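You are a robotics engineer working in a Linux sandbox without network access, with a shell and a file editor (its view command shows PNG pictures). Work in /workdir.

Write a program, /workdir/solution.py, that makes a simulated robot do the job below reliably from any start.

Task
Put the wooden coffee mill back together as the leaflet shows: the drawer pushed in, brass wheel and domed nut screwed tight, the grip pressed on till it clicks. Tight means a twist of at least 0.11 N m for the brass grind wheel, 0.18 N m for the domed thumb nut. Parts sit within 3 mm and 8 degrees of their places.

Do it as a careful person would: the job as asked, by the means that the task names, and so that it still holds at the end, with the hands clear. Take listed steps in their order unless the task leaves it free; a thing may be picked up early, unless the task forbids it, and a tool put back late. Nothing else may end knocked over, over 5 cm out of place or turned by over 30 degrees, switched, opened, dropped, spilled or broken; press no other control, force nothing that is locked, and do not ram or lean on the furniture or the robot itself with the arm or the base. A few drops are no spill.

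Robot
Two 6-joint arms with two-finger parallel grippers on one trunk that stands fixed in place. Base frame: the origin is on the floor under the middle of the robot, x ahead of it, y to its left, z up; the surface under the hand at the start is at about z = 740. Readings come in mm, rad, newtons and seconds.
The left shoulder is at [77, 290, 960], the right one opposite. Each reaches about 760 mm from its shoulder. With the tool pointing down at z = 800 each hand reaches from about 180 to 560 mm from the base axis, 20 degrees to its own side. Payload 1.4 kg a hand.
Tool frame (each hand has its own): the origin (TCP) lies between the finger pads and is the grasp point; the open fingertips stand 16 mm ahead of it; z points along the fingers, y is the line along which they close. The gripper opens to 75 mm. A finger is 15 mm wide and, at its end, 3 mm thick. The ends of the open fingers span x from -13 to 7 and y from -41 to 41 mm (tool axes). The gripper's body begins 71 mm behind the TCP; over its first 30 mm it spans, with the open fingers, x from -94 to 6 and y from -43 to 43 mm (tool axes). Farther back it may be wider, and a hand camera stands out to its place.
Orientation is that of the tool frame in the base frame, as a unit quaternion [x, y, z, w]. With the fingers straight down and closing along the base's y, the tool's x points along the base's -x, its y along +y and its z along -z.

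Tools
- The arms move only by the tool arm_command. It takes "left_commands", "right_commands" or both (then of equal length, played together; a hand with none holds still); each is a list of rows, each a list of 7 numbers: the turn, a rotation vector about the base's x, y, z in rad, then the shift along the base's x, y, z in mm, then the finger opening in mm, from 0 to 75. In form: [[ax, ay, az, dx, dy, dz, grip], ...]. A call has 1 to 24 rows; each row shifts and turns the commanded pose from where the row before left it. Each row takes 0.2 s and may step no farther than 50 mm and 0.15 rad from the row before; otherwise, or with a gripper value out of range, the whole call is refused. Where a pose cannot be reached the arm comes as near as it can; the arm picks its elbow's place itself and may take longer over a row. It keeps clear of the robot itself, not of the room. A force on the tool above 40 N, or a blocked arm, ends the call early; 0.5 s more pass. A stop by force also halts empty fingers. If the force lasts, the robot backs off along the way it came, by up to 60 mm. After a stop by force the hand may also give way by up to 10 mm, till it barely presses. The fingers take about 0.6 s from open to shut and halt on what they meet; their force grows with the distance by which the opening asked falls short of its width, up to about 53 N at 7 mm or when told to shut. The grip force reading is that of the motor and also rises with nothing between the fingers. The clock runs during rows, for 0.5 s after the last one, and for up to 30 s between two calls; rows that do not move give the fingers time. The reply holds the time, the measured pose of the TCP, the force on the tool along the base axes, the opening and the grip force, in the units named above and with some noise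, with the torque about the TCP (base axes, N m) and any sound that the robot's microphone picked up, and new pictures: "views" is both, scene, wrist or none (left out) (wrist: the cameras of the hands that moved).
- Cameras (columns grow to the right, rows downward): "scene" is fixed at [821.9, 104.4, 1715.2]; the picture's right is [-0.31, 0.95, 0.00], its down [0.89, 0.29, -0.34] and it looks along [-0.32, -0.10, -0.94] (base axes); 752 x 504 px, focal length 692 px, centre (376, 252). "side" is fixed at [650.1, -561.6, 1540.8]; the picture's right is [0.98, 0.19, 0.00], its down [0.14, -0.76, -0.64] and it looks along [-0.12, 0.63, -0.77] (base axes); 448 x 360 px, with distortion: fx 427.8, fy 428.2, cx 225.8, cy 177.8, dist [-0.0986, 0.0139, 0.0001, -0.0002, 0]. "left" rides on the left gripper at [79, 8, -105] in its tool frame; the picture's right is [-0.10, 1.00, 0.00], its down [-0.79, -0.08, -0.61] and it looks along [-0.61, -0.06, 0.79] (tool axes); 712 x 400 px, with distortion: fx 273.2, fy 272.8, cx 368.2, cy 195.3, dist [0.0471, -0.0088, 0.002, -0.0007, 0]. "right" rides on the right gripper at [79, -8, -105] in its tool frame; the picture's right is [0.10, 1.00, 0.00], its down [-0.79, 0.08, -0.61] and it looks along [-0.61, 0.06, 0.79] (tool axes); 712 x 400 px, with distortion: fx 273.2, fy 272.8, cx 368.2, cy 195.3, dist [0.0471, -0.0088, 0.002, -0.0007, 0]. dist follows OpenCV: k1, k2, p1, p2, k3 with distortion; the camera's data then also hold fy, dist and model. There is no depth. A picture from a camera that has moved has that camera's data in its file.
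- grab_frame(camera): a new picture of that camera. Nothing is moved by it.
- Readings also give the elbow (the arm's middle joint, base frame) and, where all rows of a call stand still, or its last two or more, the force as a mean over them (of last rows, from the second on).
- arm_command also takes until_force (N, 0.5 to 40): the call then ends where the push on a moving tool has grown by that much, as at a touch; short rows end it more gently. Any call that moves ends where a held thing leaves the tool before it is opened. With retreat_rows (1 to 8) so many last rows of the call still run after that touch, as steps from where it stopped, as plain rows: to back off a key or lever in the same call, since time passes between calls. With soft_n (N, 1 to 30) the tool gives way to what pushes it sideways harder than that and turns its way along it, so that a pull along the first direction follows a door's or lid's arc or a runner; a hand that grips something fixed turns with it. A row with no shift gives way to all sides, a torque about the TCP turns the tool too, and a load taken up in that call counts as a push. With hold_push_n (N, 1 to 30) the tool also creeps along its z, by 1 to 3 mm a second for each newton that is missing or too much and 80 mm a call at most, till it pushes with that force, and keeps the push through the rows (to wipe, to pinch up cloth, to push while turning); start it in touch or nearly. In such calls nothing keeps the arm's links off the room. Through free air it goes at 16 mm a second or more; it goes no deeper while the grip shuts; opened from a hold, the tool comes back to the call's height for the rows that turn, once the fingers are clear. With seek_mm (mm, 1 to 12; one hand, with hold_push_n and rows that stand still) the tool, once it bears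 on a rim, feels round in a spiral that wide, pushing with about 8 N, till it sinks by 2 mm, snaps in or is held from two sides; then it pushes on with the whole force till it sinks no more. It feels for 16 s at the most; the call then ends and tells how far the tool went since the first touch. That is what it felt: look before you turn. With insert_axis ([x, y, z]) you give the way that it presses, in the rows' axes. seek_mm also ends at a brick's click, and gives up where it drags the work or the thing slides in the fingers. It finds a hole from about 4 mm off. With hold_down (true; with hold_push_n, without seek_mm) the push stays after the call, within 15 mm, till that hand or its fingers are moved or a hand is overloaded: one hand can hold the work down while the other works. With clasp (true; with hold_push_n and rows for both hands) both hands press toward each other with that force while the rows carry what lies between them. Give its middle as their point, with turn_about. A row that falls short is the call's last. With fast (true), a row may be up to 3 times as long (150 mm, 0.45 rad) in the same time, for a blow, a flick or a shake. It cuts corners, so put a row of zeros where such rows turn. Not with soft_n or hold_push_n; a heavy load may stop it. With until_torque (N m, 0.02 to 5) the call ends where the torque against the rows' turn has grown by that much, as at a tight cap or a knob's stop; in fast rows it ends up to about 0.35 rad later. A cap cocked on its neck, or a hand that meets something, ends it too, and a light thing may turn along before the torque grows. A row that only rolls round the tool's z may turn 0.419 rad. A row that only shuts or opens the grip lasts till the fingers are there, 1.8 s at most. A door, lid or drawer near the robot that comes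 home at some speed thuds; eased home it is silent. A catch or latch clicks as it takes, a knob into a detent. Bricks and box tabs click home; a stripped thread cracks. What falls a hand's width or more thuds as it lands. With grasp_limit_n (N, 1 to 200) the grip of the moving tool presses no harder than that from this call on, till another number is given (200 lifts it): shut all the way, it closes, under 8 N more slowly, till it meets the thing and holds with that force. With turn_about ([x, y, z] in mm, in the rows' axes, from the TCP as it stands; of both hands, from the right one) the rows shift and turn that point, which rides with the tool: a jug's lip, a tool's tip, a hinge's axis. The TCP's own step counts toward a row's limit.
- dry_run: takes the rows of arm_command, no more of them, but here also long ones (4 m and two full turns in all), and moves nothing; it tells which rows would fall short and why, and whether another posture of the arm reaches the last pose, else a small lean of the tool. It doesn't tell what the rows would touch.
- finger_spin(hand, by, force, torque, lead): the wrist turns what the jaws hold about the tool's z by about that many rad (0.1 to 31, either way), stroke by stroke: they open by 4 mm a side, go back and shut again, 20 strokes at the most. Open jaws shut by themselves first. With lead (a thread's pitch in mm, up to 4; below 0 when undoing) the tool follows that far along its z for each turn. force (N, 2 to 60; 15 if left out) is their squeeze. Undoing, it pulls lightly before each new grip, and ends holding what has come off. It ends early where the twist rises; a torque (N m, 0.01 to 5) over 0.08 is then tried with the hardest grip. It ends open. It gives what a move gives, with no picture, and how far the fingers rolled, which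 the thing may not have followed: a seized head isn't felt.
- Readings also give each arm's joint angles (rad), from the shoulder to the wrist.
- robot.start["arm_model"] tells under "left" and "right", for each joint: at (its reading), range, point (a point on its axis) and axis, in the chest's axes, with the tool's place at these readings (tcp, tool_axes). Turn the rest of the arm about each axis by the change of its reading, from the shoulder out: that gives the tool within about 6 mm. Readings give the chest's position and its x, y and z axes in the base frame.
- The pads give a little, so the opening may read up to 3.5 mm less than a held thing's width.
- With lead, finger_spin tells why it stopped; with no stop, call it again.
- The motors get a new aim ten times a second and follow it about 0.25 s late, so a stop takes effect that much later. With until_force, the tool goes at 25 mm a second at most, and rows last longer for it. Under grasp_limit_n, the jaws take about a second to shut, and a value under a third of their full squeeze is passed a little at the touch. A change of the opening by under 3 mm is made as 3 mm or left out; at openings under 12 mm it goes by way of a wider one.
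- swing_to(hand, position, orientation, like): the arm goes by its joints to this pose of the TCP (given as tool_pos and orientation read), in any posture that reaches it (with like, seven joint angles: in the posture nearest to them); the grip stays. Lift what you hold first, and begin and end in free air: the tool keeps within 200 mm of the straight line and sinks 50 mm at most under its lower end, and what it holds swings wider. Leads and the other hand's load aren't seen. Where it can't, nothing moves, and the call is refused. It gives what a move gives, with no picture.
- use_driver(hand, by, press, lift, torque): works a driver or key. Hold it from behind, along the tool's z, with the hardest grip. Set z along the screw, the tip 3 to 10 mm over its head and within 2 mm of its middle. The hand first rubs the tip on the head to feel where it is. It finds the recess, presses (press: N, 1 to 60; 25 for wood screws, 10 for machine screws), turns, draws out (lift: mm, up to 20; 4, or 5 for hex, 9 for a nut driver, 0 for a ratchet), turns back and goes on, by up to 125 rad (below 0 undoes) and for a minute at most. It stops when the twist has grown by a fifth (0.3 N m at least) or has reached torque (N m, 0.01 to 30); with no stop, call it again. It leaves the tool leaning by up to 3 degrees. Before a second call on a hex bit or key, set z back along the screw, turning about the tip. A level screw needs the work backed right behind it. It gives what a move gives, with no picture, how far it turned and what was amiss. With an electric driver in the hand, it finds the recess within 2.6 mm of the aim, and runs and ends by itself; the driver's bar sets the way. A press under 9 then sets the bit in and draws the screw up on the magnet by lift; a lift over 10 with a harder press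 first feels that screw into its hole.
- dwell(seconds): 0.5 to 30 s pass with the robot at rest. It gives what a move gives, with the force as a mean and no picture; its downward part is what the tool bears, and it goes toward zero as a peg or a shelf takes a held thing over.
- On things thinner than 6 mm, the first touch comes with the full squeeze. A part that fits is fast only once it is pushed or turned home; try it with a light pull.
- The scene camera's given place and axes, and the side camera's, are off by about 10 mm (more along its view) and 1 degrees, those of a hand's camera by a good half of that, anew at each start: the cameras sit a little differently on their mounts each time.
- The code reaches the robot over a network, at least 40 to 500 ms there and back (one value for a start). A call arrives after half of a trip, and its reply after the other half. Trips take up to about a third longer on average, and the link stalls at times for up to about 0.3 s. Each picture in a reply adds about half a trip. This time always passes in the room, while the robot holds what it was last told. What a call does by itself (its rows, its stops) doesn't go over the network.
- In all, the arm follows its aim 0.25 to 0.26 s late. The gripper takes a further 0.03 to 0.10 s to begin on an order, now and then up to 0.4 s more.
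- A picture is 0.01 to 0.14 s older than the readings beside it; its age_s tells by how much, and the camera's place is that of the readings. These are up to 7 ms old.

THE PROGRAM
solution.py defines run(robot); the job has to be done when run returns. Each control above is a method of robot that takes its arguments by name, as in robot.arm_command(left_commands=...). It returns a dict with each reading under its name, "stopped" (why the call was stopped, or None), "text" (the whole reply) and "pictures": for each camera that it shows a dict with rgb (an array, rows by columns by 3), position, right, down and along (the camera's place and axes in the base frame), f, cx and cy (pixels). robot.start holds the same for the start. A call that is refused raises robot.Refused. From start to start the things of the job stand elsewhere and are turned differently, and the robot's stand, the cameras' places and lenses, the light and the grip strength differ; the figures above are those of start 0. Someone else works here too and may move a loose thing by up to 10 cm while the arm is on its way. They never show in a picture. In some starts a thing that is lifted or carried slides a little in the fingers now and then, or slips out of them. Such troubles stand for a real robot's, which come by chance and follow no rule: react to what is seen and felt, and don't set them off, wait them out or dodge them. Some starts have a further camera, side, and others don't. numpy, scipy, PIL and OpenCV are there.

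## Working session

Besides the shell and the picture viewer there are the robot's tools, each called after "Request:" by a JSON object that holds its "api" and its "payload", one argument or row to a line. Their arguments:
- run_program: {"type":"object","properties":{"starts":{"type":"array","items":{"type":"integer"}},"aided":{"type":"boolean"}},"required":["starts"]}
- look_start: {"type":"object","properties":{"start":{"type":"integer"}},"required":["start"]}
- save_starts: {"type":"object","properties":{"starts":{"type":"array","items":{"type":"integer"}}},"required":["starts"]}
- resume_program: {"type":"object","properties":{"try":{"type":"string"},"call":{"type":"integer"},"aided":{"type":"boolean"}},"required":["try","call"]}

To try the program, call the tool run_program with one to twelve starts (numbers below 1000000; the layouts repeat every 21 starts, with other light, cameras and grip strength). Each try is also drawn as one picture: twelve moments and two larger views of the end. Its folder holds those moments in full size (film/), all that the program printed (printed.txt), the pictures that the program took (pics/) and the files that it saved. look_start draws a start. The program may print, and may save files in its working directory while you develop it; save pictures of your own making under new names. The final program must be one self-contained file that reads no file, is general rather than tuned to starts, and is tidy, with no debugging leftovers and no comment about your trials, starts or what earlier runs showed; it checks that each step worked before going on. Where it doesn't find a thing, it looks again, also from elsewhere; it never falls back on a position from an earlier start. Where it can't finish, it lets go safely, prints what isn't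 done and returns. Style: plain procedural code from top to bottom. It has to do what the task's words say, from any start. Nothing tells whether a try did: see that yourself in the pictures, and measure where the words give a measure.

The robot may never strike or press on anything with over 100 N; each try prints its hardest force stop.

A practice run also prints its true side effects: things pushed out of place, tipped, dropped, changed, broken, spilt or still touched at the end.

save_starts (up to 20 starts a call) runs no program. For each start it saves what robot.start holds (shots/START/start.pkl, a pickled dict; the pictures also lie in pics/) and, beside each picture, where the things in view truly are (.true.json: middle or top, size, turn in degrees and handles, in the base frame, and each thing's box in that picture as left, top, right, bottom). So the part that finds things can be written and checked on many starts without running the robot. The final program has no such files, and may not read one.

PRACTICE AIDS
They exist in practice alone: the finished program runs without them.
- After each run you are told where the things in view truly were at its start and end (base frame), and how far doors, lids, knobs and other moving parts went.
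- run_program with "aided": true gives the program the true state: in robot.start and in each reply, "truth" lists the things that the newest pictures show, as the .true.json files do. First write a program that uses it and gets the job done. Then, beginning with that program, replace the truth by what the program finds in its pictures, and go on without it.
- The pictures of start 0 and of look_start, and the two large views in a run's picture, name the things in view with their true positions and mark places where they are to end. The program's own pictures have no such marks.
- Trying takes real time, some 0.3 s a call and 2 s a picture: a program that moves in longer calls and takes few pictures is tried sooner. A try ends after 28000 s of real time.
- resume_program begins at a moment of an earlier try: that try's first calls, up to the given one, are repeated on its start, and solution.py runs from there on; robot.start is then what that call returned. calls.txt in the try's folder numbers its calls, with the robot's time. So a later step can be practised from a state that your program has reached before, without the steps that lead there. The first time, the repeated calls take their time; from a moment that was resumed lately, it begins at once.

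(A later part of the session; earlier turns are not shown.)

```bash
cd /workdir/dev; cat p/4_calib.py p/5_motion.py
```

```text
# ---------------------------------------------------------------- calibration

def picture_features(view):
    """Distinct points of a picture, as directions from the camera, and their descriptors."""
    sift = cv2.SIFT_create(1500, 3, 0.02, 10, 1.6, enable_precise_upscale=True)
    mask = view["free"].copy()
    for triangles in view["fingers"][view["camera"]]:
        blot(mask, view, triangles.reshape(-1, 3), 20)
    keys, words = sift.detectAndCompute(cv2.cvtColor(view["rgb"], cv2.COLOR_RGB2GRAY), mask)
    if words is None:
        return np.zeros((0, 2)), np.zeros((0, 128), np.float32)
    return to_rays(view, np.array([key.pt for key in keys]))[:, :2], np.sqrt(words / words.sum(1, keepdims=True))


def point_tracks(views):
    """Points seen in three pictures or more: each sighting's picture, point and direction."""
    features = [picture_features(view) for view in views]
    first = np.r_[0, np.cumsum([len(rays) for rays, _ in features])]
    pairs = []
    for i, j in zip(*np.tril_indices(len(views), -1)):
        (rays_i, words_i), (rays_j, words_j) = features[i], features[j]
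        if min(len(rays_i), len(rays_j)) < 20:
            continue
        likeness = words_i @ words_j.T
        rows, best = np.arange(len(rays_i)), likeness.argmax(1)
        mutual, top = likeness.argmax(0)[best] == rows, likeness[rows, best]
        likeness[rows, best] = 0
        rows = rows[mutual & (1 - top < 0.56 * (1 - likeness.max(1)))]
        if len(rows) < 15:
            continue
        found, agrees = cv2.findEssentialMat(rays_i[rows], rays_j[best[rows]], np.eye(3), cv2.USAC_MAGSAC, 0.999, 0.003)
        if found is not None and (agrees > 0).sum() >= 14:
            rows = rows[agrees[:, 0] > 0]
            pairs.append([first[i] + rows, first[j] + best[rows]])
    if not pairs:
        raise Trouble("the hand cameras see too little to be calibrated")
    pairs = np.concatenate(pairs, axis=1)
    count, point = connected_components(sparse.coo_matrix((np.ones(pairs.shape[1]), pairs), (first[-1],) * 2), False)
    picture = np.repeat(np.arange(len(views)), np.diff(first))
    sightings = np.bincount(point)
    pictures = np.bincount(np.unique(np.c_[point, picture], axis=0)[:, 0], minlength=count)
    keep = ((sightings >= 3) & (sightings == pictures))[point]
    return picture[keep], np.unique(point[keep], return_inverse=True)[1], np.vstack([rays for rays, _ in features])[keep]


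def summed(index, values, count):
    total = np.zeros((count,) + values.shape[1:])
    np.add.at(total, index, values)
    return total


def modelled_cameras(views, errors):
    """The cameras' poses for the arms' errors, and how they change with these."""
    poses, slopes = [], np.zeros((len(views), 6, 2, errors.shape[1]))
    for k, view in enumerate(views):
        hand, which = view["camera"], list(SIDE).index(view["camera"])
        varied = errors[which] + 1e-5 * np.eye(errors.shape[1] + 1, errors.shape[1])
        links = view["joints"] + joint_error(varied, gravity_load(hand, view["joints"]), view["lag"])
        pose = base_of(hand, varied) @ chain(hand, links)[0] @ mount_of(hand, varied)
        poses.append(pose[-1])
        slopes[k, :, which] = step_between(pose[-1], pose[:-1]).T / 1e-5
    return np.array(poses), slopes.reshape(6 * len(views), -1)


def calibrate(views):
    """Finds both arms' errors by bundle adjustment; returns how many points of each picture agree with them."""
    picture, point, seen = point_tracks(views)
    count, size = point.max() + 1, len(views)
    usual, variance = np.tile(USUAL_ERRORS, 2), np.tile(ERROR_SPREAD, 2) ** 2
    errors = usual.copy()
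    poses = modelled_cameras(views, errors.reshape(2, -1))[0]
    middle = poses[:, :3, 3].mean(0)

    # Points are kept as unit 4-vectors, so that far ones do no harm.
    eyes = (poses[picture, :3, 3] - middle) / 300
    rays = np.einsum("nij,nj->ni", poses[picture, :3, :3], np.c_[seen, np.ones(len(seen))])
    rays /= np.linalg.norm(rays, axis=1, keepdims=True)
    across = np.eye(3) - rays[:, :, None] * rays[:, None]
    meeting = np.linalg.solve(summed(point, across, count) + 1e-9 * np.eye(3), summed(point, across @ eyes[..., None], count))[..., 0]
    eye, ray = (summed(point, v, count) / np.bincount(point)[:, None] for v in (eyes, rays))
    depth = ((meeting - eye) * ray).sum(1, keepdims=True)
    points = np.c_[eye + ray * np.where(depth < 0.3, 7, np.minimum(depth, 10)), np.ones(count)]

    for turn in range(36):
        points /= np.linalg.norm(points, axis=1, keepdims=True)
        tangent = np.swapaxes(np.linalg.svd(points[:, None])[2][:, 1:], 1, 2)
        eyes, axes, nearness = (poses[picture, :3, 3] - middle) / 300, poses[picture, :3, :3], points[point, 3:]
        sight = points[point, :3] - nearness * eyes
        local = np.einsum("nji,nj->ni", axes, sight)
        depth = np.maximum(local[:, 2:], 1e-3)
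        miss = 273 * (local[:, :2] / depth - seen)
        slope = np.concatenate([np.broadcast_to(np.eye(2), (len(seen), 2, 2)), -(local[:, :2] / depth)[..., None]], 2)
        slope = 273 / depth[..., None] * slope @ np.swapaxes(axes, 1, 2)
        by_pose = np.concatenate([-slope * nearness[..., None] / 300, np.cross(slope, sight[:, None])], 2)
        by_point = np.concatenate([slope, -slope @ eyes[..., None]], 2) @ tangent[point]
        distance = np.linalg.norm(miss, axis=1)
        weight = (local[:, 2] > 1e-3) / (1 + (distance / max(0.5, 30 * 0.8 ** turn)) ** 2) ** (1 if turn < 26 else 2) / 0.4 ** 2
        pose_rows, point_rows = (np.swapaxes(v, 1, 2) * weight[:, None, None] for v in (by_pose, by_point))
        point_system = summed(point, point_rows @ by_point, count)
        damping = 1 + 1e-4 * (turn < 28) * np.trace(point_system, axis1=1, axis2=2)
        point_inverse = np.linalg.inv(point_system + np.eye(3) * damping[:, None, None])
        point_pull = summed(point, point_rows @ miss[..., None], count)
        coupling = np.zeros((size, 6, count, 3))
        coupling[picture, :, point] = pose_rows @ by_point
        coupling = coupling.reshape(6 * size, count, 3)
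        reduced = np.einsum("anj,njk->ank", coupling, point_inverse, optimize=True).reshape(6 * size, -1)
        system = linalg.block_diag(*summed(picture, pose_rows @ by_pose, size)) - reduced @ coupling.reshape(6 * size, -1).T
        pull = summed(picture, pose_rows @ miss[..., None], size).ravel() - reduced @ point_pull.ravel()

        # The arm model ties the cameras together; its errors follow from where the cameras come to lie.
        modelled, slopes = modelled_cameras(views, errors.reshape(2, -1))
        tie = np.linalg.inv(slopes * variance @ slopes.T + np.diag(np.tile(POSE_SLACK, size) ** 2))
        stray = step_between(modelled, poses).ravel() + slopes @ (errors - usual)
        step = -np.linalg.solve(system + tie, pull + tie @ stray)
        errors = usual + variance * (slopes.T @ tie @ (stray + step))
        poses = nudged(poses, step.reshape(size, 6))
        move = -point_inverse @ (point_pull + np.tensordot(step, coupling, 1)[..., None])
        points += (tangent @ move)[..., 0] * np.minimum(1, 0.2 / (np.linalg.norm(move, axis=1) + 1e-9))

    for hand, found in zip(SIDE, errors.reshape(2, -1)):
        ARM[hand].update(errors=found, base=base_of(hand, found))
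    for view, pose in zip(views, poses):
        view["pose"] = pose
    return np.bincount(picture[distance < 1], minlength=size)


# ---------------------------------------------------------------- keeping clear

def hand_balls(hand, gap, load=None):
    """Balls (x, y, z, radius) in the tool's axes that cover the fingers and what they hold."""
    balls = [(x, side * (gap / 2 + thick), z, thick + 0.5) for side in (1, -1)
             for back, thick, z in ((-8, 1.2, 14), (-14, 2, 7), (-19, 2.6, -1), (-24, 3.5, -11), (-29, 5.5, -23), (-36, 8.5, -38), (-48, 11.5, -55))
             for x in np.linspace(back, 6 - thick, 4)]
    if load is not None:
        name, hold = load
        points = SHAPES[name]["points"]
        points = points[np.unique(points // (EXTENT[name] / 4) @ [1, 99, 9999], return_index=True)[1]]
        balls += [(*point, 0.0) for point in apply(hold, points)]
    return np.array(balls)


def arm_balls(hand, links, balls):
    """Centres and radii of these balls on the tool, and of further ones that cover the arm, for each row of joints."""
    tool, (root, knee, bend, cuff, palm, under) = chain(hand, links)
    body = [(x, y, -86, 17) for x in (-9, -44, -79) for y in (-31, 0, 31)] + [(-44, 0, z, 33) for z in (-110, -135, -160, -180)]
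    camera = ([(x, 6 * SIDE[hand], -124, 9) for x in (0, 20, 40, 60)] + [(83, 8 * SIDE[hand], -123, 14)]
              + [(x, y + 8 * SIDE[hand], z, 2) for x, z in ((99.5, -123), (87.5, -108)) for y in (-9, 9)])
    balls, tool = np.r_[balls, body, camera], tool @ ARM[hand]["fingers"]
    upper, fore = np.linspace(0.35, 1, 13)[:, None], np.linspace(0.15, 1, 11)[:, None]
    centres = np.concatenate([balls[:, :3] @ np.swapaxes(tool[:, :3, :3], 1, 2) + tool[:, None, :3, 3],
                              root[:, None] + upper * (knee - root)[:, None], bend[:, None] + fore * (cuff - bend)[:, None],
                              np.stack([(5 * root + knee) / 6, knee, cuff, palm - 55 * under, cuff - 45 * under], 1)], 1)
    return apply(ARM[hand]["base"], centres), np.r_[balls[:, 3], np.full(13, 30.5), np.full(11, 29), 40, 45, 42, 38, 30]


def solids_of(name, pose):
    return [(pose @ local, half, rounding) for local, half, rounding in SOLIDS[name]]


def solids_but(*names):
    """The solids of all things but these, and of the places that are not this job's."""
    return KEEP_OUT + [solid for name, pose in WORLD.items() if name not in names for solid in solids_of(name, pose)]


def distance_to(solids, points):
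    """How far each point lies outside of the nearest solid."""
    nearest = np.full(points.shape[:-1], np.inf)
    for pose, half, rounding in solids:
        x, y, z = np.moveaxis(abs((points - pose[:3, 3]) @ pose[:3, :3]) - half + [rounding, rounding, 0], -1, 0)
        flat = np.hypot(np.maximum(x, 0), np.maximum(y, 0)) + np.minimum(np.maximum(x, y), 0) - rounding
        nearest = np.minimum(nearest, np.hypot(np.maximum(flat, 0), np.maximum(z, 0)) + np.minimum(np.maximum(flat, z), 0))
    return nearest


def clearance(hand, links, balls, solids, both=True):
    """The least distance from the arm to the solids, the table and the other arm, for each row of joints.

    The fingers and their load may come down to the table.
    """
    centres, radii = arm_balls(hand, links, balls)
    room = np.minimum(distance_to(solids, centres), centres[..., 2] - TABLE + 8 * (np.arange(len(radii)) < len(balls))) - radii
    if both:
        other = OTHER[hand]
        others, other_radii = arm_balls(other, link_joints(other, tool_now(other))[None], hand_balls(other, gap_of(other))[1::4])
        apart = cdist(centres.reshape(-1, 3), others[0]) - other_radii
        room = np.minimum(room, apart.min(1).reshape(room.shape) - radii - 6)
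    return room.min(1)


def room_for(hand, tools, balls, solids, both=True):
    """The clearance at true tool poses, of any array shape; -100 where the arm does not reach."""
    links = link_joints(hand, tools.reshape(-1, 4, 4))
    left = range_left(hand, links)
    room, within = np.full(len(links), -100.0), np.where(left > 0)[0]
    for part in np.array_split(within, len(within) // 400 + 1):
        if len(part):
            room[part] = np.minimum(clearance(hand, links[part], balls, solids, both), 4 + 200 * left[part])
    return room.reshape(tools.shape[:-2])


def route(hand, goal, margin, gap):
    """Corners of a way in joint space from where the arm is to the goal's joints."""
    arm = ARM[hand]
    balls, solids = hand_balls(hand, gap, arm["load"]), solids_but(*(arm["load"] or ())[:1])
    start = link_joints(hand, tool_now(hand))
    ends = np.array([start, goal])
    end_room = np.minimum(clearance(hand, ends, balls, solids), margin) - 1

    def passable(a, b):
        links = a + (b - a) * np.linspace(0, 1, int(abs(b - a).max() / 0.025) + 2)[:, None]
        needed = np.minimum((end_room + 50 * abs(links[:, None] - ends).max(2)).min(1), margin)
        return (clearance(hand, links, balls, solids) >= needed).all()

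    random = np.random.default_rng(0)
    trees, way = ([[start]], [[goal]]), [start, goal] if passable(start, goal) else None
    for turn in range(1500):
        if way:
            break
        near, far = trees[turn % 2], trees[1 - turn % 2]
        wander = 0.15 + turn / 600
        corner = near[random.integers(len(near))][-1] + wander * (random.normal(0, [0.5, 1, 1, 1, 0.6, 0.6]) - [0, 0.6, 0, 0, 0, 0])
        branch = min(near, key=lambda path: abs(path[-1] - corner).sum())
        if range_left(hand, corner) > 0 and clearance(hand, corner[None], balls, solids)[0] > margin and passable(branch[-1], corner):
            near.append(branch + [corner])
            for other in sorted(far, key=lambda path: abs(path[-1] - corner).sum())[:2]:
                if not way and passable(corner, other[-1]):
                    way = (near[-1] + other[::-1])[::1 - 2 * (turn % 2)]
    if not way:
        raise Trouble(f"the {hand} arm finds no free way")
    corners = way[:1]
    while len(way) > 1:
        way = way[next(k for k in range(len(way) - 1, 0, -1) if k == 1 or passable(way[0], way[k])):]
        corners.append(way[0])
    return corners


# ---------------------------------------------------------------- moving

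def read_pose(hand):
    reading = LINK["reading"]
    return pose_of(Rotation.from_quat(reading[hand + "_orientation"]).as_matrix(), reading[hand + "_tool_pos"])


def posture(hand):
    """The motors' angles, and by how much they trail their aim."""
    joints = unchain(hand, read_pose(hand))
    return joints, unchain(hand, ARM[hand]["aim"]) - joints


def tool_now(hand):
    return true_tool(hand, *posture(hand))


def gap_of(hand):
    return float(np.clip(LINK["reading"][hand + "_finger_gap"], 0, 75))


def force_on(hand):
    reading = LINK["reading"]
    return np.array(reading.get(hand + "_mean force", reading[hand + "_force"]), float)


def send(hand, aims, opening=None, rest=1, **options):
    """Sets the fingers, plays a row of commanded poses and rests for some rows; returns why it was stopped, if it was."""
    arm, steps = ARM[hand], []
    if opening is not None:
        arm["opening"], steps = float(np.clip(opening, 0, 75)), [np.zeros(6)]
    for aim in aims:
        # The robot takes shifts in tenths of a millimetre.
        steps.append(np.rint(step_between(arm["aim"], aim) * ROW_GRAIN) / ROW_GRAIN)
        arm["aim"] = nudged(arm["aim"], steps[-1])
    rows = np.array([[*step[3:], *step[:3], arm["opening"]] for step in steps + [np.zeros(6)] * rest])
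    for part in np.array_split(rows, -(-len(rows) // 24)):
        LINK["reading"] = LINK["robot"].arm_command(**{hand + "_commands": part.tolist()}, **options)
        LINK["heard"] += str(LINK["reading"].get("heard", ""))
        stopped = LINK["reading"]["stopped"] or next((key for key in LINK["reading"] if "out of reach" in key), None)
        if stopped:
            arm["aim"] = read_pose(hand)
            break
    if arm["load"]:
        name, hold = arm["load"]
        WORLD[name] = tool_now(hand) @ hold
        if gap_of(hand) < 0.3 * arm["held"]:
            arm["load"] = None
            raise Trouble(f"the {name} slipped out of the fingers")
    return stopped


def paced(poses, pace, turn=0.11):
    """Picks rows from a fine row of poses: they ease in and out, and none is longer than pace (mm) or turn."""
    steps = step_between(poses[:-1], poses[1:])
    length = np.r_[0, np.cumsum(np.maximum(np.linalg.norm(steps[:, :3], axis=1) / pace, np.linalg.norm(steps[:, 3:], axis=1) / turn) + 1e-9)]
    count = int(np.ceil(length[-1] + min(2.5, 2 * length[-1])))
    speed = np.minimum(np.minimum(np.arange(1, count + 1), np.arange(count, 0, -1)), 3)
    at = np.interp(np.cumsum(speed) / speed.sum() * length[-1], length, np.arange(len(poses)))
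    index = np.minimum(at.astype(int), len(steps) - 1)
    return nudged(poses[index], steps[index] * (at - index)[:, None])


def between(start, end, count=12):
    return nudged(start, np.linspace(0, 1, count)[:, None] * step_between(start, end))


def aims_for(hand, tools, push=None):
    """The motors' angles for true poses, led by what it takes to bear the load and to push (N, N m) at the tool."""
    arm = ARM[hand]
    motors = motor_joints(hand, link_joints(hand, tools))
    wrench = np.r_[0, 0, WEIGHT.get(arm["load"][0], 0) if arm["load"] else 0, 0, 0, 0] + (0 if push is None else push)
    return motors + (jacobian(hand, motors) @ wrench[..., None])[..., 0] / STIFFNESS


def follow(hand, tools, pace=20.0, push=None, **options):
    """Moves through a fine row of true poses, which begins where the tool is."""
    aims = aims_for(hand, tools, push)
    aims += FRICTION * np.clip(np.gradient(aims, axis=0) * len(aims) / (2 * FRICTION), -1, 1)
    aims += np.linspace(1, 0, len(aims))[:, None] * (unchain(hand, ARM[hand]["aim"]) - aims[0])
    return send(hand, paced(chain(hand, aims)[0], pace), **options)


def glide(hand, tool, pace=15.0, **options):
    return follow(hand, between(tool_now(hand), tool), pace, **options)


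def travel(hand, tool, pace=32.0, margin=14.0, **options):
    """Goes to a true pose by a free way."""
    corners = route(hand, link_joints(hand, tool), margin, options.get("opening", gap_of(hand)))
    for a, b in zip(corners, corners[1:]):
        if follow(hand, ARM[hand]["base"] @ chain(hand, np.linspace(a, b, 40))[0] @ ARM[hand]["fingers"], pace, **options):
            raise Trouble(f"the {hand} arm was stopped on its way")


def settle(hand, tool, flat=0.6, high=1.0, tries=8):
    """Leads the motors till the soft arm rests at a true pose; returns whether it got there."""
    for attempt in range(tries + 1):
        now = tool_now(hand)
        miss = step_between(now, tool)
        if np.hypot(*miss[:2]) < flat and abs(miss[2]) < high and np.linalg.norm(miss[3:]) < 0.8 * DEGREE:
            return True
        if attempt < tries:
            aim = unchain(hand, ARM[hand]["aim"])
            change = link_joints(hand, tool) - link_joints(hand, now)
            lead = aim - aims_for(hand, now)
            loose = np.clip(FRICTION - lead * np.sign(change), 0, 2 * FRICTION) * np.clip(change / (0.5 * FRICTION), -1, 1)
            send(hand, paced(chain(hand, np.linspace(aim, aim + change + 0.7 * loose, 6))[0], 15))
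    return False
```

```bash
cd /workdir/dev; cat p/6_survey.py p/7_handle.py
```

```text
# ---------------------------------------------------------------- getting to know the room

def begin(robot):
    LINK.update(robot=robot, reading=robot.start, heard="")
    for hand in SIDE:
        ARM[hand] = {"mount": np.linalg.inv(read_pose(hand)) @ camera_pose(robot.start["pictures"][hand]),
                     "errors": USUAL_ERRORS, "base": base_of(hand, USUAL_ERRORS), "fingers": np.eye(4),
                     "aim": read_pose(hand), "opening": 75.0, "load": None, "held": 0.0}


def park(hand):
    rest = tool_pose([390, 400 * SIDE[hand], 1020], 0, 20 * DEGREE)
    if np.linalg.norm(step_between(tool_now(hand), rest)[:3]) > 30:
        travel(hand, rest)


def watching(hand, eyes, target, pitches, turns=0.0):
    """Tool poses that put the hand's camera at these places, facing a target."""
    sight = target - eyes
    tools = tool_pose(np.zeros(3), np.arctan2(sight[:, 1], sight[:, 0]) + turns, pitches)
    return shifted(tools, eyes - tools[:, :3, :3] @ eye_of(hand)[:3, 3])


def calibration_views(hand, count=17):
    """Pictures of the work from postures that are as unlike as can be."""
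    random, target = np.random.default_rng(1), WORLD[MILL][:3, 3] + 70 * UP
    eyes = random.uniform([370, 30, 830], [660, 340, 1060], (2500, 3)) * [1, SIDE[hand], 1]
    sight = target - eyes
    pitches = np.arctan2(np.hypot(*sight.T[:2]), -sight[:, 2]) + random.uniform(-38, -10, len(eyes)) * DEGREE
    tools = watching(hand, eyes, target, pitches, random.uniform(-0.45, 0.45, len(eyes)))
    tools = (tools @ upright(np.zeros(3), random.uniform(-0.25, 0.25, len(eyes))))[abs(pitches - 0.45) < 0.53]
    tools = tools[room_for(hand, tools, hand_balls(hand, 75), solids_but()) > 32]
    links = link_joints(hand, tools) * [1.5, 1, 1, 1, 1, 0.7]
    chosen = [0]
    while len(chosen) < count:
        chosen.append(int(cdist(links, links[chosen]).min(1).argmax()))
    views, last = [], chosen[0]
    while chosen:
        last = chosen.pop(int(cdist(links[[last]], links[chosen]).argmin()))
        travel(hand, tools[last], margin=24, opening=(75, 45, 20)[len(views) % 3], rest=2)
        views.append(look(hand))
    park(hand)
    return views


def find_fingers(hand, views):
    """Finds where the fingers stand before the hand's camera."""
    fingers, camera = np.eye(4), mount_of(hand, ARM[hand]["errors"])
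    trust = 1 / np.r_[1.5, 1.5, 1.5, np.full(3, 0.3 * DEGREE)] ** 2
    for reach in (6, 4, 3, 2, 1.5, 1.5):
        system, pull = np.diag(trust), -trust * step_between(np.eye(4), fingers)
        for view in views:
            view = {**view, "pose": camera}
            places = {side: np.linalg.inv(camera) @ pose for side, pose in finger_poses(fingers, view["gap"]).items()}
            for side, place in places.items():
                shape = {**FINGERS[side], "sharp": FINGERS[side]["sharp"] & False}
                index = outline(view, shape, place, [apply(places[-side], FINGERS[-side]["triangles"])])
                index = index[shape["points"][index, 2] > -35]
                if len(index) > 4:
                    points, offset, rate, weight = edge_rows(view, shape, camera @ place, index, reach)
                    rows = np.c_[rate, np.cross(points, rate)]
                    system += rows.T @ (rows * weight[:, None]) / len(views)
                    pull += rows.T @ (weight * offset) / len(views)
        fingers = nudged(fingers, np.linalg.solve(system, pull))
    ARM[hand]["fingers"] = fingers


def calibrate_arms():
    """Calibrates both arms while the things' places are known only roughly; returns the pictures taken."""
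    rough = [box(320, 450, TABLE, TABLE + 30, (610, 0)), post(95, TABLE, TABLE + 85, WORLD[MILL][:2, 3]),
             post(25, TABLE, TABLE + 195, WORLD[MILL][:2, 3])]
    KEEP_OUT.extend(rough)
    views = [view for hand in SIDE for view in calibration_views(hand)]
    del KEEP_OUT[-len(rough):]
    agreeing = calibrate(views)
    for hand in SIDE:
        own = [view for view in views if view["camera"] == hand]
        if sum(count > 25 for view, count in zip(views, agreeing) if view["camera"] == hand) < 9:
            raise Trouble(f"the {hand} arm could not be calibrated")
        find_fingers(hand, own)
    return [placed_view({**view, "slack": POSE_SLACK / 4}, view["pose"]) for view in views]


def level_on_mill(views):
    """Finds the mill in the hands' pictures and sets the room's frame level with its foot; returns the views in that frame."""
    turned = WORLD[MILL] @ upright(np.zeros(3), np.arange(-1, 2) * 3 * DEGREE)
    mill, _ = best_place(views[::4], MILL, turned, grid(54, 3, np.arange(-12, 13, 4)))
    mill = fit(views[::2], {MILL: mill}, {MILL: np.r_[5, 5, 5, np.full(3, 2 * DEGREE)]}, (8, 6, 4, 3, 2, 2))[0][MILL]
    mill, _ = best_place(views, MILL, mill @ upright(np.zeros(3), np.arange(4) * np.pi / 2), np.zeros((1, 3)))
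    poses, quality, _ = fit(views, {MILL: mill}, {MILL: np.r_[5, 5, 5, np.full(3, 2 * DEGREE)]}, (3, 2, 1.5, 1.2))
    if quality[MILL][0] < 0.45:
        raise Trouble("the hand cameras do not find the mill")
    WORLD[MILL] = upright([*poses[MILL][:2, 3], TABLE], yaw_of(poses[MILL]))
    change = WORLD[MILL] @ np.linalg.inv(poses[MILL])
    for hand in SIDE:
        ARM[hand]["base"] = change @ ARM[hand]["base"]
    return [placed_view(view, change @ view["pose"]) for view in views]


def find_all(views, scene):
    """Finds the leaflet and the parts, and from all of them where the scene camera truly is."""
    seen, _ = best_place([scene], MILL, [WORLD[MILL]], grid(60, 1.5))
    scene = placed_view(scene, shifted(scene["pose"], WORLD[MILL][:3, 3] - seen[:3, 3]))
    WORLD[LEAFLET] = fit(views, {LEAFLET: find_leaflet(scene)}, {LEAFLET: STANDING}, (12, 9, 6, 4, 3, 2, 1.5, 1.2))[0][LEAFLET]
    for name in EASIEST_FIRST:
        locate(name, [scene], views[::3])
    spreads = {name: STANDING * [1, 1, 1, 1, 1, 0.01 if name in ROUND else 1] for name in WORLD}
    poses, _, cameras = fit([scene] + views, dict(WORLD), spreads, (6, 4, 3, 2, 1.5, 1.2))
    WORLD.update(poses)
    LINK["scene"] = cameras[0]


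def survey():
    """Gets to know the arms, the cameras and the things on the table."""
    for hand in SIDE:
        glide(hand, tool_pose(tool_now(hand)[:3, 3] + [30, 0, 35], 0, 20 * DEGREE), 25)
    for hand in SIDE:
        park(hand)
    scene = look("scene")
    for _, pose in sightings(scene, MILL, 1):
        WORLD[MILL], WORLD[LEAFLET] = pose, find_leaflet(scene)
    if MILL not in WORLD:
        raise Trouble("the mill is not seen")
    views = level_on_mill(calibrate_arms())
    find_all(views, look("scene"))
    WORLD[SPINDLE] = WORLD[MILL]
    MOUNTED.append(SPINDLE)


# ---------------------------------------------------------------- choosing grasps

CORNER = np.array([5.0, 0.0, 15.0])  # the lowest point of leaning fingers, in the tool's axes
# Per thing: where that corner takes it, and its width there. The mill is taken by its collar, the drawer by front and knob.
GRASP = {MILL: 86.5 * UP, DRAWER: np.array([2, -14.6, 17.5]), CONE: 15.5 * UP, BURR: 8 * UP, SLEEVE: 7 * UP, HOPPER: 41 * UP,
         WHEEL: 3 * UP, LOCK: 2 * UP, CRANK: 8.5 * UP, NUT: 3 * UP, GRIP: 19 * UP}
WIDTH = {MILL: 57, DRAWER: 29, CONE: 18, BURR: 44, SLEEVE: 16, HOPPER: 20, WHEEL: 31, LOCK: 24, CRANK: 22, NUT: 26, GRIP: 29}
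RIM, RIM_WIDTH, STEEPEST = np.array([-13, -3.65, 28]), 7.3, 56 * DEGREE  # fingers that lean farther take the drawer by its front's rim
DRAWER_WAY = ((94, 0), (70, 0), (46, 0), (94, 35), (46, 32))  # how far out and how high the held drawer comes
# Per part: how high its foot stands on the mill when it is just set on, and when it is home.
SET_ON = {CONE: 85.0, BURR: 85.0, SLEEVE: 111.0, HOPPER: 91.0, WHEEL: 151.0, LOCK: 153.4, CRANK: 161.5, NUT: 183.0, GRIP: 173.0}
HOME = {**SET_ON, WHEEL: 141.0, NUT: 177.0, GRIP: 169.0}
SPINDLE_TOP, PIN_TOP, GRIP_HEIGHT = 190.0, 183.5, 37.2
THREAD_PITCH = {WHEEL: 1.5, NUT: 1.0}
TWIST = {WHEEL: 0.2, NUT: 0.28}  # N m
HEADINGS, PITCHES = np.meshgrid(np.arange(0, 360, 5) * DEGREE, np.arange(25, 62, 3) * DEGREE)
STANDING = np.r_[8, 8, 0.3, 1e-3, 1e-3, 0.1]
IN_HAND = np.r_[3, 3, 3, np.full(3, 3 * DEGREE)]
LEAST_SHARE = 0.28
CRANK_LEAD = 4 * DEGREE  # the nut drags the crank round by about so much


def note_pose(name, pose):
    """Notes where a thing is; what is mounted goes along with the mill."""
    for rider in MOUNTED * (name == MILL):
        WORLD[rider] = pose @ np.linalg.inv(WORLD[MILL]) @ WORLD[rider]
    WORLD[name] = pose


def seat_pose(name, height, turn=0.0):
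    """A part's pose at some height over its seat, turned from the way the mill stands."""
    x, y = apply(WORLD[CRANK], PIN)[:2] if name == GRIP else WORLD[SPINDLE][:2, 3]
    return upright([x, y, WORLD[MILL][2, 3] + height], yaw_of(WORLD[MILL]) + turn)


def drawer_pose(mill, out, lift=0.0):
    """The drawer's pose when it is drawn out of a mill by so much."""
    return mill @ upright([0, -44.5 - out, 14 + lift])


def height_of(name):
    return WORLD[name][2, 3] - WORLD[MILL][2, 3]


def tip_for(name):
    return PIN_TOP if name == GRIP else SPINDLE_TOP


def heading_of(tool):
    return np.arctan2(-tool[0, 1], tool[1, 1])


def grasp_pose(name, pose, heading, pitch):
    """The tool's pose for taking a part that stands at this pose, with the heading counted from the part's own."""
    point = np.where(np.expand_dims(pitch, -1) > STEEPEST, RIM, GRASP[name]) if name == DRAWER else GRASP[name]
    return tool_pose(apply(pose, point), yaw_of(pose) + heading, pitch) @ upright(-CORNER)


def tool_for(hand, pose):
    """The tool's pose that puts the held part at this pose."""
    return pose @ np.linalg.inv(ARM[hand]["load"][1])


def ease_of(hand, name, pose, lifts=(0, 40), but=()):
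    """For each pitch and heading, how well the hand holds a thing at this pose and at some heights above it.

    It is about 140 with room all round, 100 with next to none, and below 0 where it cannot be done.
    """
    suits = {MILL: PITCHES > 46 * DEGREE, DRAWER: HEADINGS == 0, HOPPER: abs(np.sin(HEADINGS)) < 0.55}.get(name, PITCHES > 0)
    tools = grasp_pose(name, pose, HEADINGS[suits], PITCHES[suits])
    balls, solids = hand_balls(hand, WIDTH[name] + 14), solids_but(name, *but)
    room = np.min([room_for(hand, shifted(tools, lift * UP), balls, solids, False) for lift in lifts], axis=0)
    links = link_joints(hand, tools)
    ease = np.full(HEADINGS.shape, -1000.0)
    ease[suits] = (92 + 4 * np.minimum(room, 2) + 3 * np.minimum(room, 6) + np.minimum(room, 20) - 900 * (room < -2.5)
                   + 0.03 * SIDE[hand] * pose[1, 3] - 8 * (links[:, 4] ** 2 + links[:, 5] ** 2) - 60 * (PITCHES[suits] - 0.72) ** 2)
    return ease - 30 * np.sin(HEADINGS) ** 2 * (name == HOPPER)


def best_ease(name, pose, but=()):
    return max(ease_of(hand, name, pose, but=but).max() for hand in SIDE)


def choose_grasp(name, placing, turns):
    """The best way to take a thing and put it where each hand has the given ease, turned by one of some steps of heading.

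    Returns how good it is, the hand, its pose for taking the thing, and the turn.
    """
    choices = []
    for hand in placing:
        taking = ease_of(hand, name, WORLD[name])
        ease = np.array([np.minimum(taking, goal) + 0.2 * np.maximum(taking, goal) for goal in
                         (np.roll(placing[hand], -turn, axis=1) for turn in turns)]) / 1.2
        turn, row, column = np.unravel_index(ease.argmax(), ease.shape)
        choices.append((ease.max(), hand, grasp_pose(name, WORLD[name], HEADINGS[row, column], PITCHES[row, column]), HEADINGS[0, turns[turn]]))
    return max(choices, key=lambda choice: choice[0])


def grasp_for_seat(name):
    placing = {hand: ease_of(hand, name, seat_pose(name, SET_ON[name]), (0, tip_for(name) + 22 - SET_ON[name])) for hand in SIDE}
    if name in TWIST:
        placing = {hand: np.min([np.roll(ease, step, axis=1) for step in range(15)], axis=0) for hand, ease in placing.items()}
    return choose_grasp(name, placing, {CRANK: [0], HOPPER: [0, 36]}.get(name, range(72)))


def loose_things():
    return [name for name in WORLD if name not in (MILL, LEAFLET, *MOUNTED)]


def footprint(name):
    """Points along the foot of a thing's outline, in its own axes."""
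    points = SHAPES[name]["points"] * [1, 1, 0] + 6 * UP
    return points[np.unique(points // 8 @ [1, 99, 0], return_index=True)[1]]


def free_spot(name, needed):
    """A place on the table, away from the needed balls, to which a hand can bring a thing: that grasp and the thing's pose there."""
    spots = grid(340, 20) + [540, 0, TABLE]
    spots = spots[abs(spots[:, 0] - 540) < 150]
    turned = upright(np.zeros(3), 20 * DEGREE if name == DRAWER else yaw_of(WORLD[name]))
    needed = needed[needed[:, 2] - needed[:, 3] < TABLE + 65]
    room = np.minimum(distance_to(solids_but(name), spots[:, None] + apply(turned, footprint(name))).min(1),
                      (distance_to(solids_of(name, turned), needed[:, :3] - spots[:, None]) - needed[:, 3]).min(1, initial=99) + 15)
    merit = np.minimum(room, 60) - 0.1 * np.linalg.norm(spots - WORLD[name][:3, 3], axis=1) - 0.1 * abs(spots[:, 0] - 560) - 1000 * (room < 25)
    choices = []
    for k in np.argsort(-merit)[:60:2]:
        pose = shifted(turned, spots[k])
        if merit[k] > -500 and sum(choice[0] > 0 for choice in choices) < 4:
            placing = {hand: ease_of(hand, name, pose) for hand in SIDE}
            worth, hand, tool, turn = choose_grasp(name, placing, range(72) if name in ROUND else [0])
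            choices.append((worth + 0.3 * merit[k] + 0.5 * min(placing[hand].max() - 135, 0), hand, tool, pose @ upright(np.zeros(3), turn)))
    if not choices or max(choice[0] for choice in choices) < 0:
        raise Trouble(f"there is no free place for the {name}")
    return max(choices, key=lambda choice: choice[0])[1:]


def swept_by_mill(goal):
    """Points that the mill's foot, and the knob of a drawer that is in, pass on the way to a new pose."""
    foot = footprint(MILL)
    foot = np.r_[foot[abs(foot[:, :2]).max(1) > 60], np.array([[-10, -74, 25], [10, -74, 25]])[:2 * (DRAWER in MOUNTED)]]
    return np.concatenate([apply(pose, foot) for pose in between(WORLD[MILL], goal, 7)[2:]])


def knob_push(mill, solids):
    """The best way for the right hand to push the drawer home with the back of a finger: its room, opening and last pose."""
    headings, pitches, gaps = (values.ravel() for values in np.meshgrid(np.arange(-5, 41, 9) * DEGREE, np.arange(26, 60, 8) * DEGREE, [0, 50]))
    tools = tool_pose(apply(drawer_pose(mill, 0), [2, -31.5, 17]), yaw_of(mill) + headings, pitches) @ upright(-CORNER - np.outer(gaps, [0, 0.5, 0]))
    room = np.zeros(len(tools))
    for gap in (0, 50):
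        room[gaps == gap] = np.min([room_for("right", shifted(tools[gaps == gap], lift * UP - out * mill[:3, 1]), hand_balls("right", gap), solids, False)
                                    for out, lift in ((0, 0), (60, 0), (60, 30))], axis=0)
    best = (np.minimum(room, 12) - 4 * abs(headings)).argmax()
    return room[best], gaps[best], tools[best]


def plan_drawer():
    """A pose of the mill in which the right hand can put the drawer in, the balls of room that this needs, and what lies in them."""
    start, loose = WORLD[MILL], loose_things()
    fixed, pitches = KEEP_OUT + solids_of(LEAFLET, WORLD[LEAFLET]), PITCHES[2:11, 0]
    taking = ease_of("right", DRAWER, WORLD[DRAWER], but=(MILL, SPINDLE))[2:11, 0]
    moves = np.array([[x, y, 0, 0, 0, turn * DEGREE] for x in range(-45, 61, 15) for y in range(-45, 46, 15) for turn in range(0, -76, -8)])
    efforts = 0.15 * np.linalg.norm(moves[:, :2], axis=1) + 15 * abs(moves[:, 5]) + 12 * moves.any(1)
    best = (np.inf, None, None, None)
    for move, effort in zip(moves[efforts.argsort()], np.sort(efforts)):
        if effort > best[0]:
            break
        mill = nudged(start, move)
        tools = np.array([grasp_pose(DRAWER, drawer_pose(mill, out, lift), 0, pitches) for out, lift in DRAWER_WAY])
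        if (range_left("right", link_joints("right", tools)) < 0.06).any(0).all():
            continue
        swept = swept_by_mill(mill)
        if move.any() and distance_to(fixed, swept).min() < 6:
            continue
        solids, balls = fixed + solids_of(MILL, mill) + solids_of(SPINDLE, mill), hand_balls("right", WIDTH[DRAWER] + 12)
        room = room_for("right", tools, balls, solids, False).min(0)
        push_room, gap, push = knob_push(mill, solids)
        if min(room.max(), push_room) < 3:
            continue
        body = np.concatenate([apply(drawer_pose(mill, out), footprint(DRAWER) - 8 * UP) for out in (60, 100)])
        pushing = np.array([shifted(push, -out * mill[:3, 1]) for out in (0, 30, 60)])
        shared = np.r_[np.c_[body, np.full(len(body), 4.0)], np.c_[swept, np.full(len(swept), 2.0)][:len(swept) * move.any()]]
        for k in np.where(room > 3)[0]:
            centres, radii = arm_balls("right", link_joints("right", tools[:3, k]), balls)
            needed = np.r_[shared, np.c_[centres.reshape(-1, 3), np.tile(radii, 3)]]
            gaps = {name: (distance_to(solids_of(name, WORLD[name]), part[:, :3]) - part[:, 3]).min(initial=99)
                    for name, part in ((name, needed if name != DRAWER else shared[len(body):]) for name in loose)}
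            way = [name for name in loose if gaps[name] < 4 or name == DRAWER and taking[k] < 88]
            cost = effort + 60 * len(way) + 2 * max(12 - min(room[k], push_room), 0) + max(12 - min(gaps[name] for name in loose if name not in way), 0)
            if cost < best[0]:
                best = (cost, mill, needed, way)
    if best[1] is None:
        raise Trouble("the mill cannot be turned so that the drawer goes in")
    return best[1:]


def ease_in_turn(name, mill):
    """How well a part can be taken and set on when its turn has come, with the mill at some pose."""
    known = dict(WORLD)
    note_pose(MILL, mill)
    for earlier in PARTS[1:PARTS.index(name)]:
        WORLD[earlier] = seat_pose(earlier, HOME[earlier])
    ease = grasp_for_seat(name)[0]
    WORLD.update(known)
    return ease


def plan_rest(first):
    """A pose of the mill, near its first one, in which even the hardest part is easy to take and to set on."""
    now, away = WORLD[MILL], step_between(first, WORLD[MILL])
    moves = np.array([[x, y, 0, 0, 0, turn * DEGREE] for x, y, _ in grid(30, 15) if np.hypot(x, y) < 35 for turn in (0, -16, 16)])
    efforts = 4 + 0.1 * np.linalg.norm(moves[:, :2], axis=1) + 8 * abs(moves[:, 5])
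    choices = [(0, now)] * bool(np.hypot(*away[:2]) < 40 and abs(away[5]) < 22 * DEGREE)
    choices += [(efforts[k], nudged(first, moves[k])) for k in efforts.argsort()]
    eases, best = dict.fromkeys(PARTS[1:], 0), (-np.inf, now)
    for effort, mill in choices:
        if effort and distance_to(solids_but(MILL, *MOUNTED), swept_by_mill(mill)).min() < 5:
            continue
        merit = 112 - effort
        for name in sorted(eases, key=eases.get):
            if merit > best[0]:
                eases[name] = ease_in_turn(name, mill)
                merit = min(merit, eases[name] - effort)
        if merit > best[0]:
            best = (merit, mill)
    return best[1]
```

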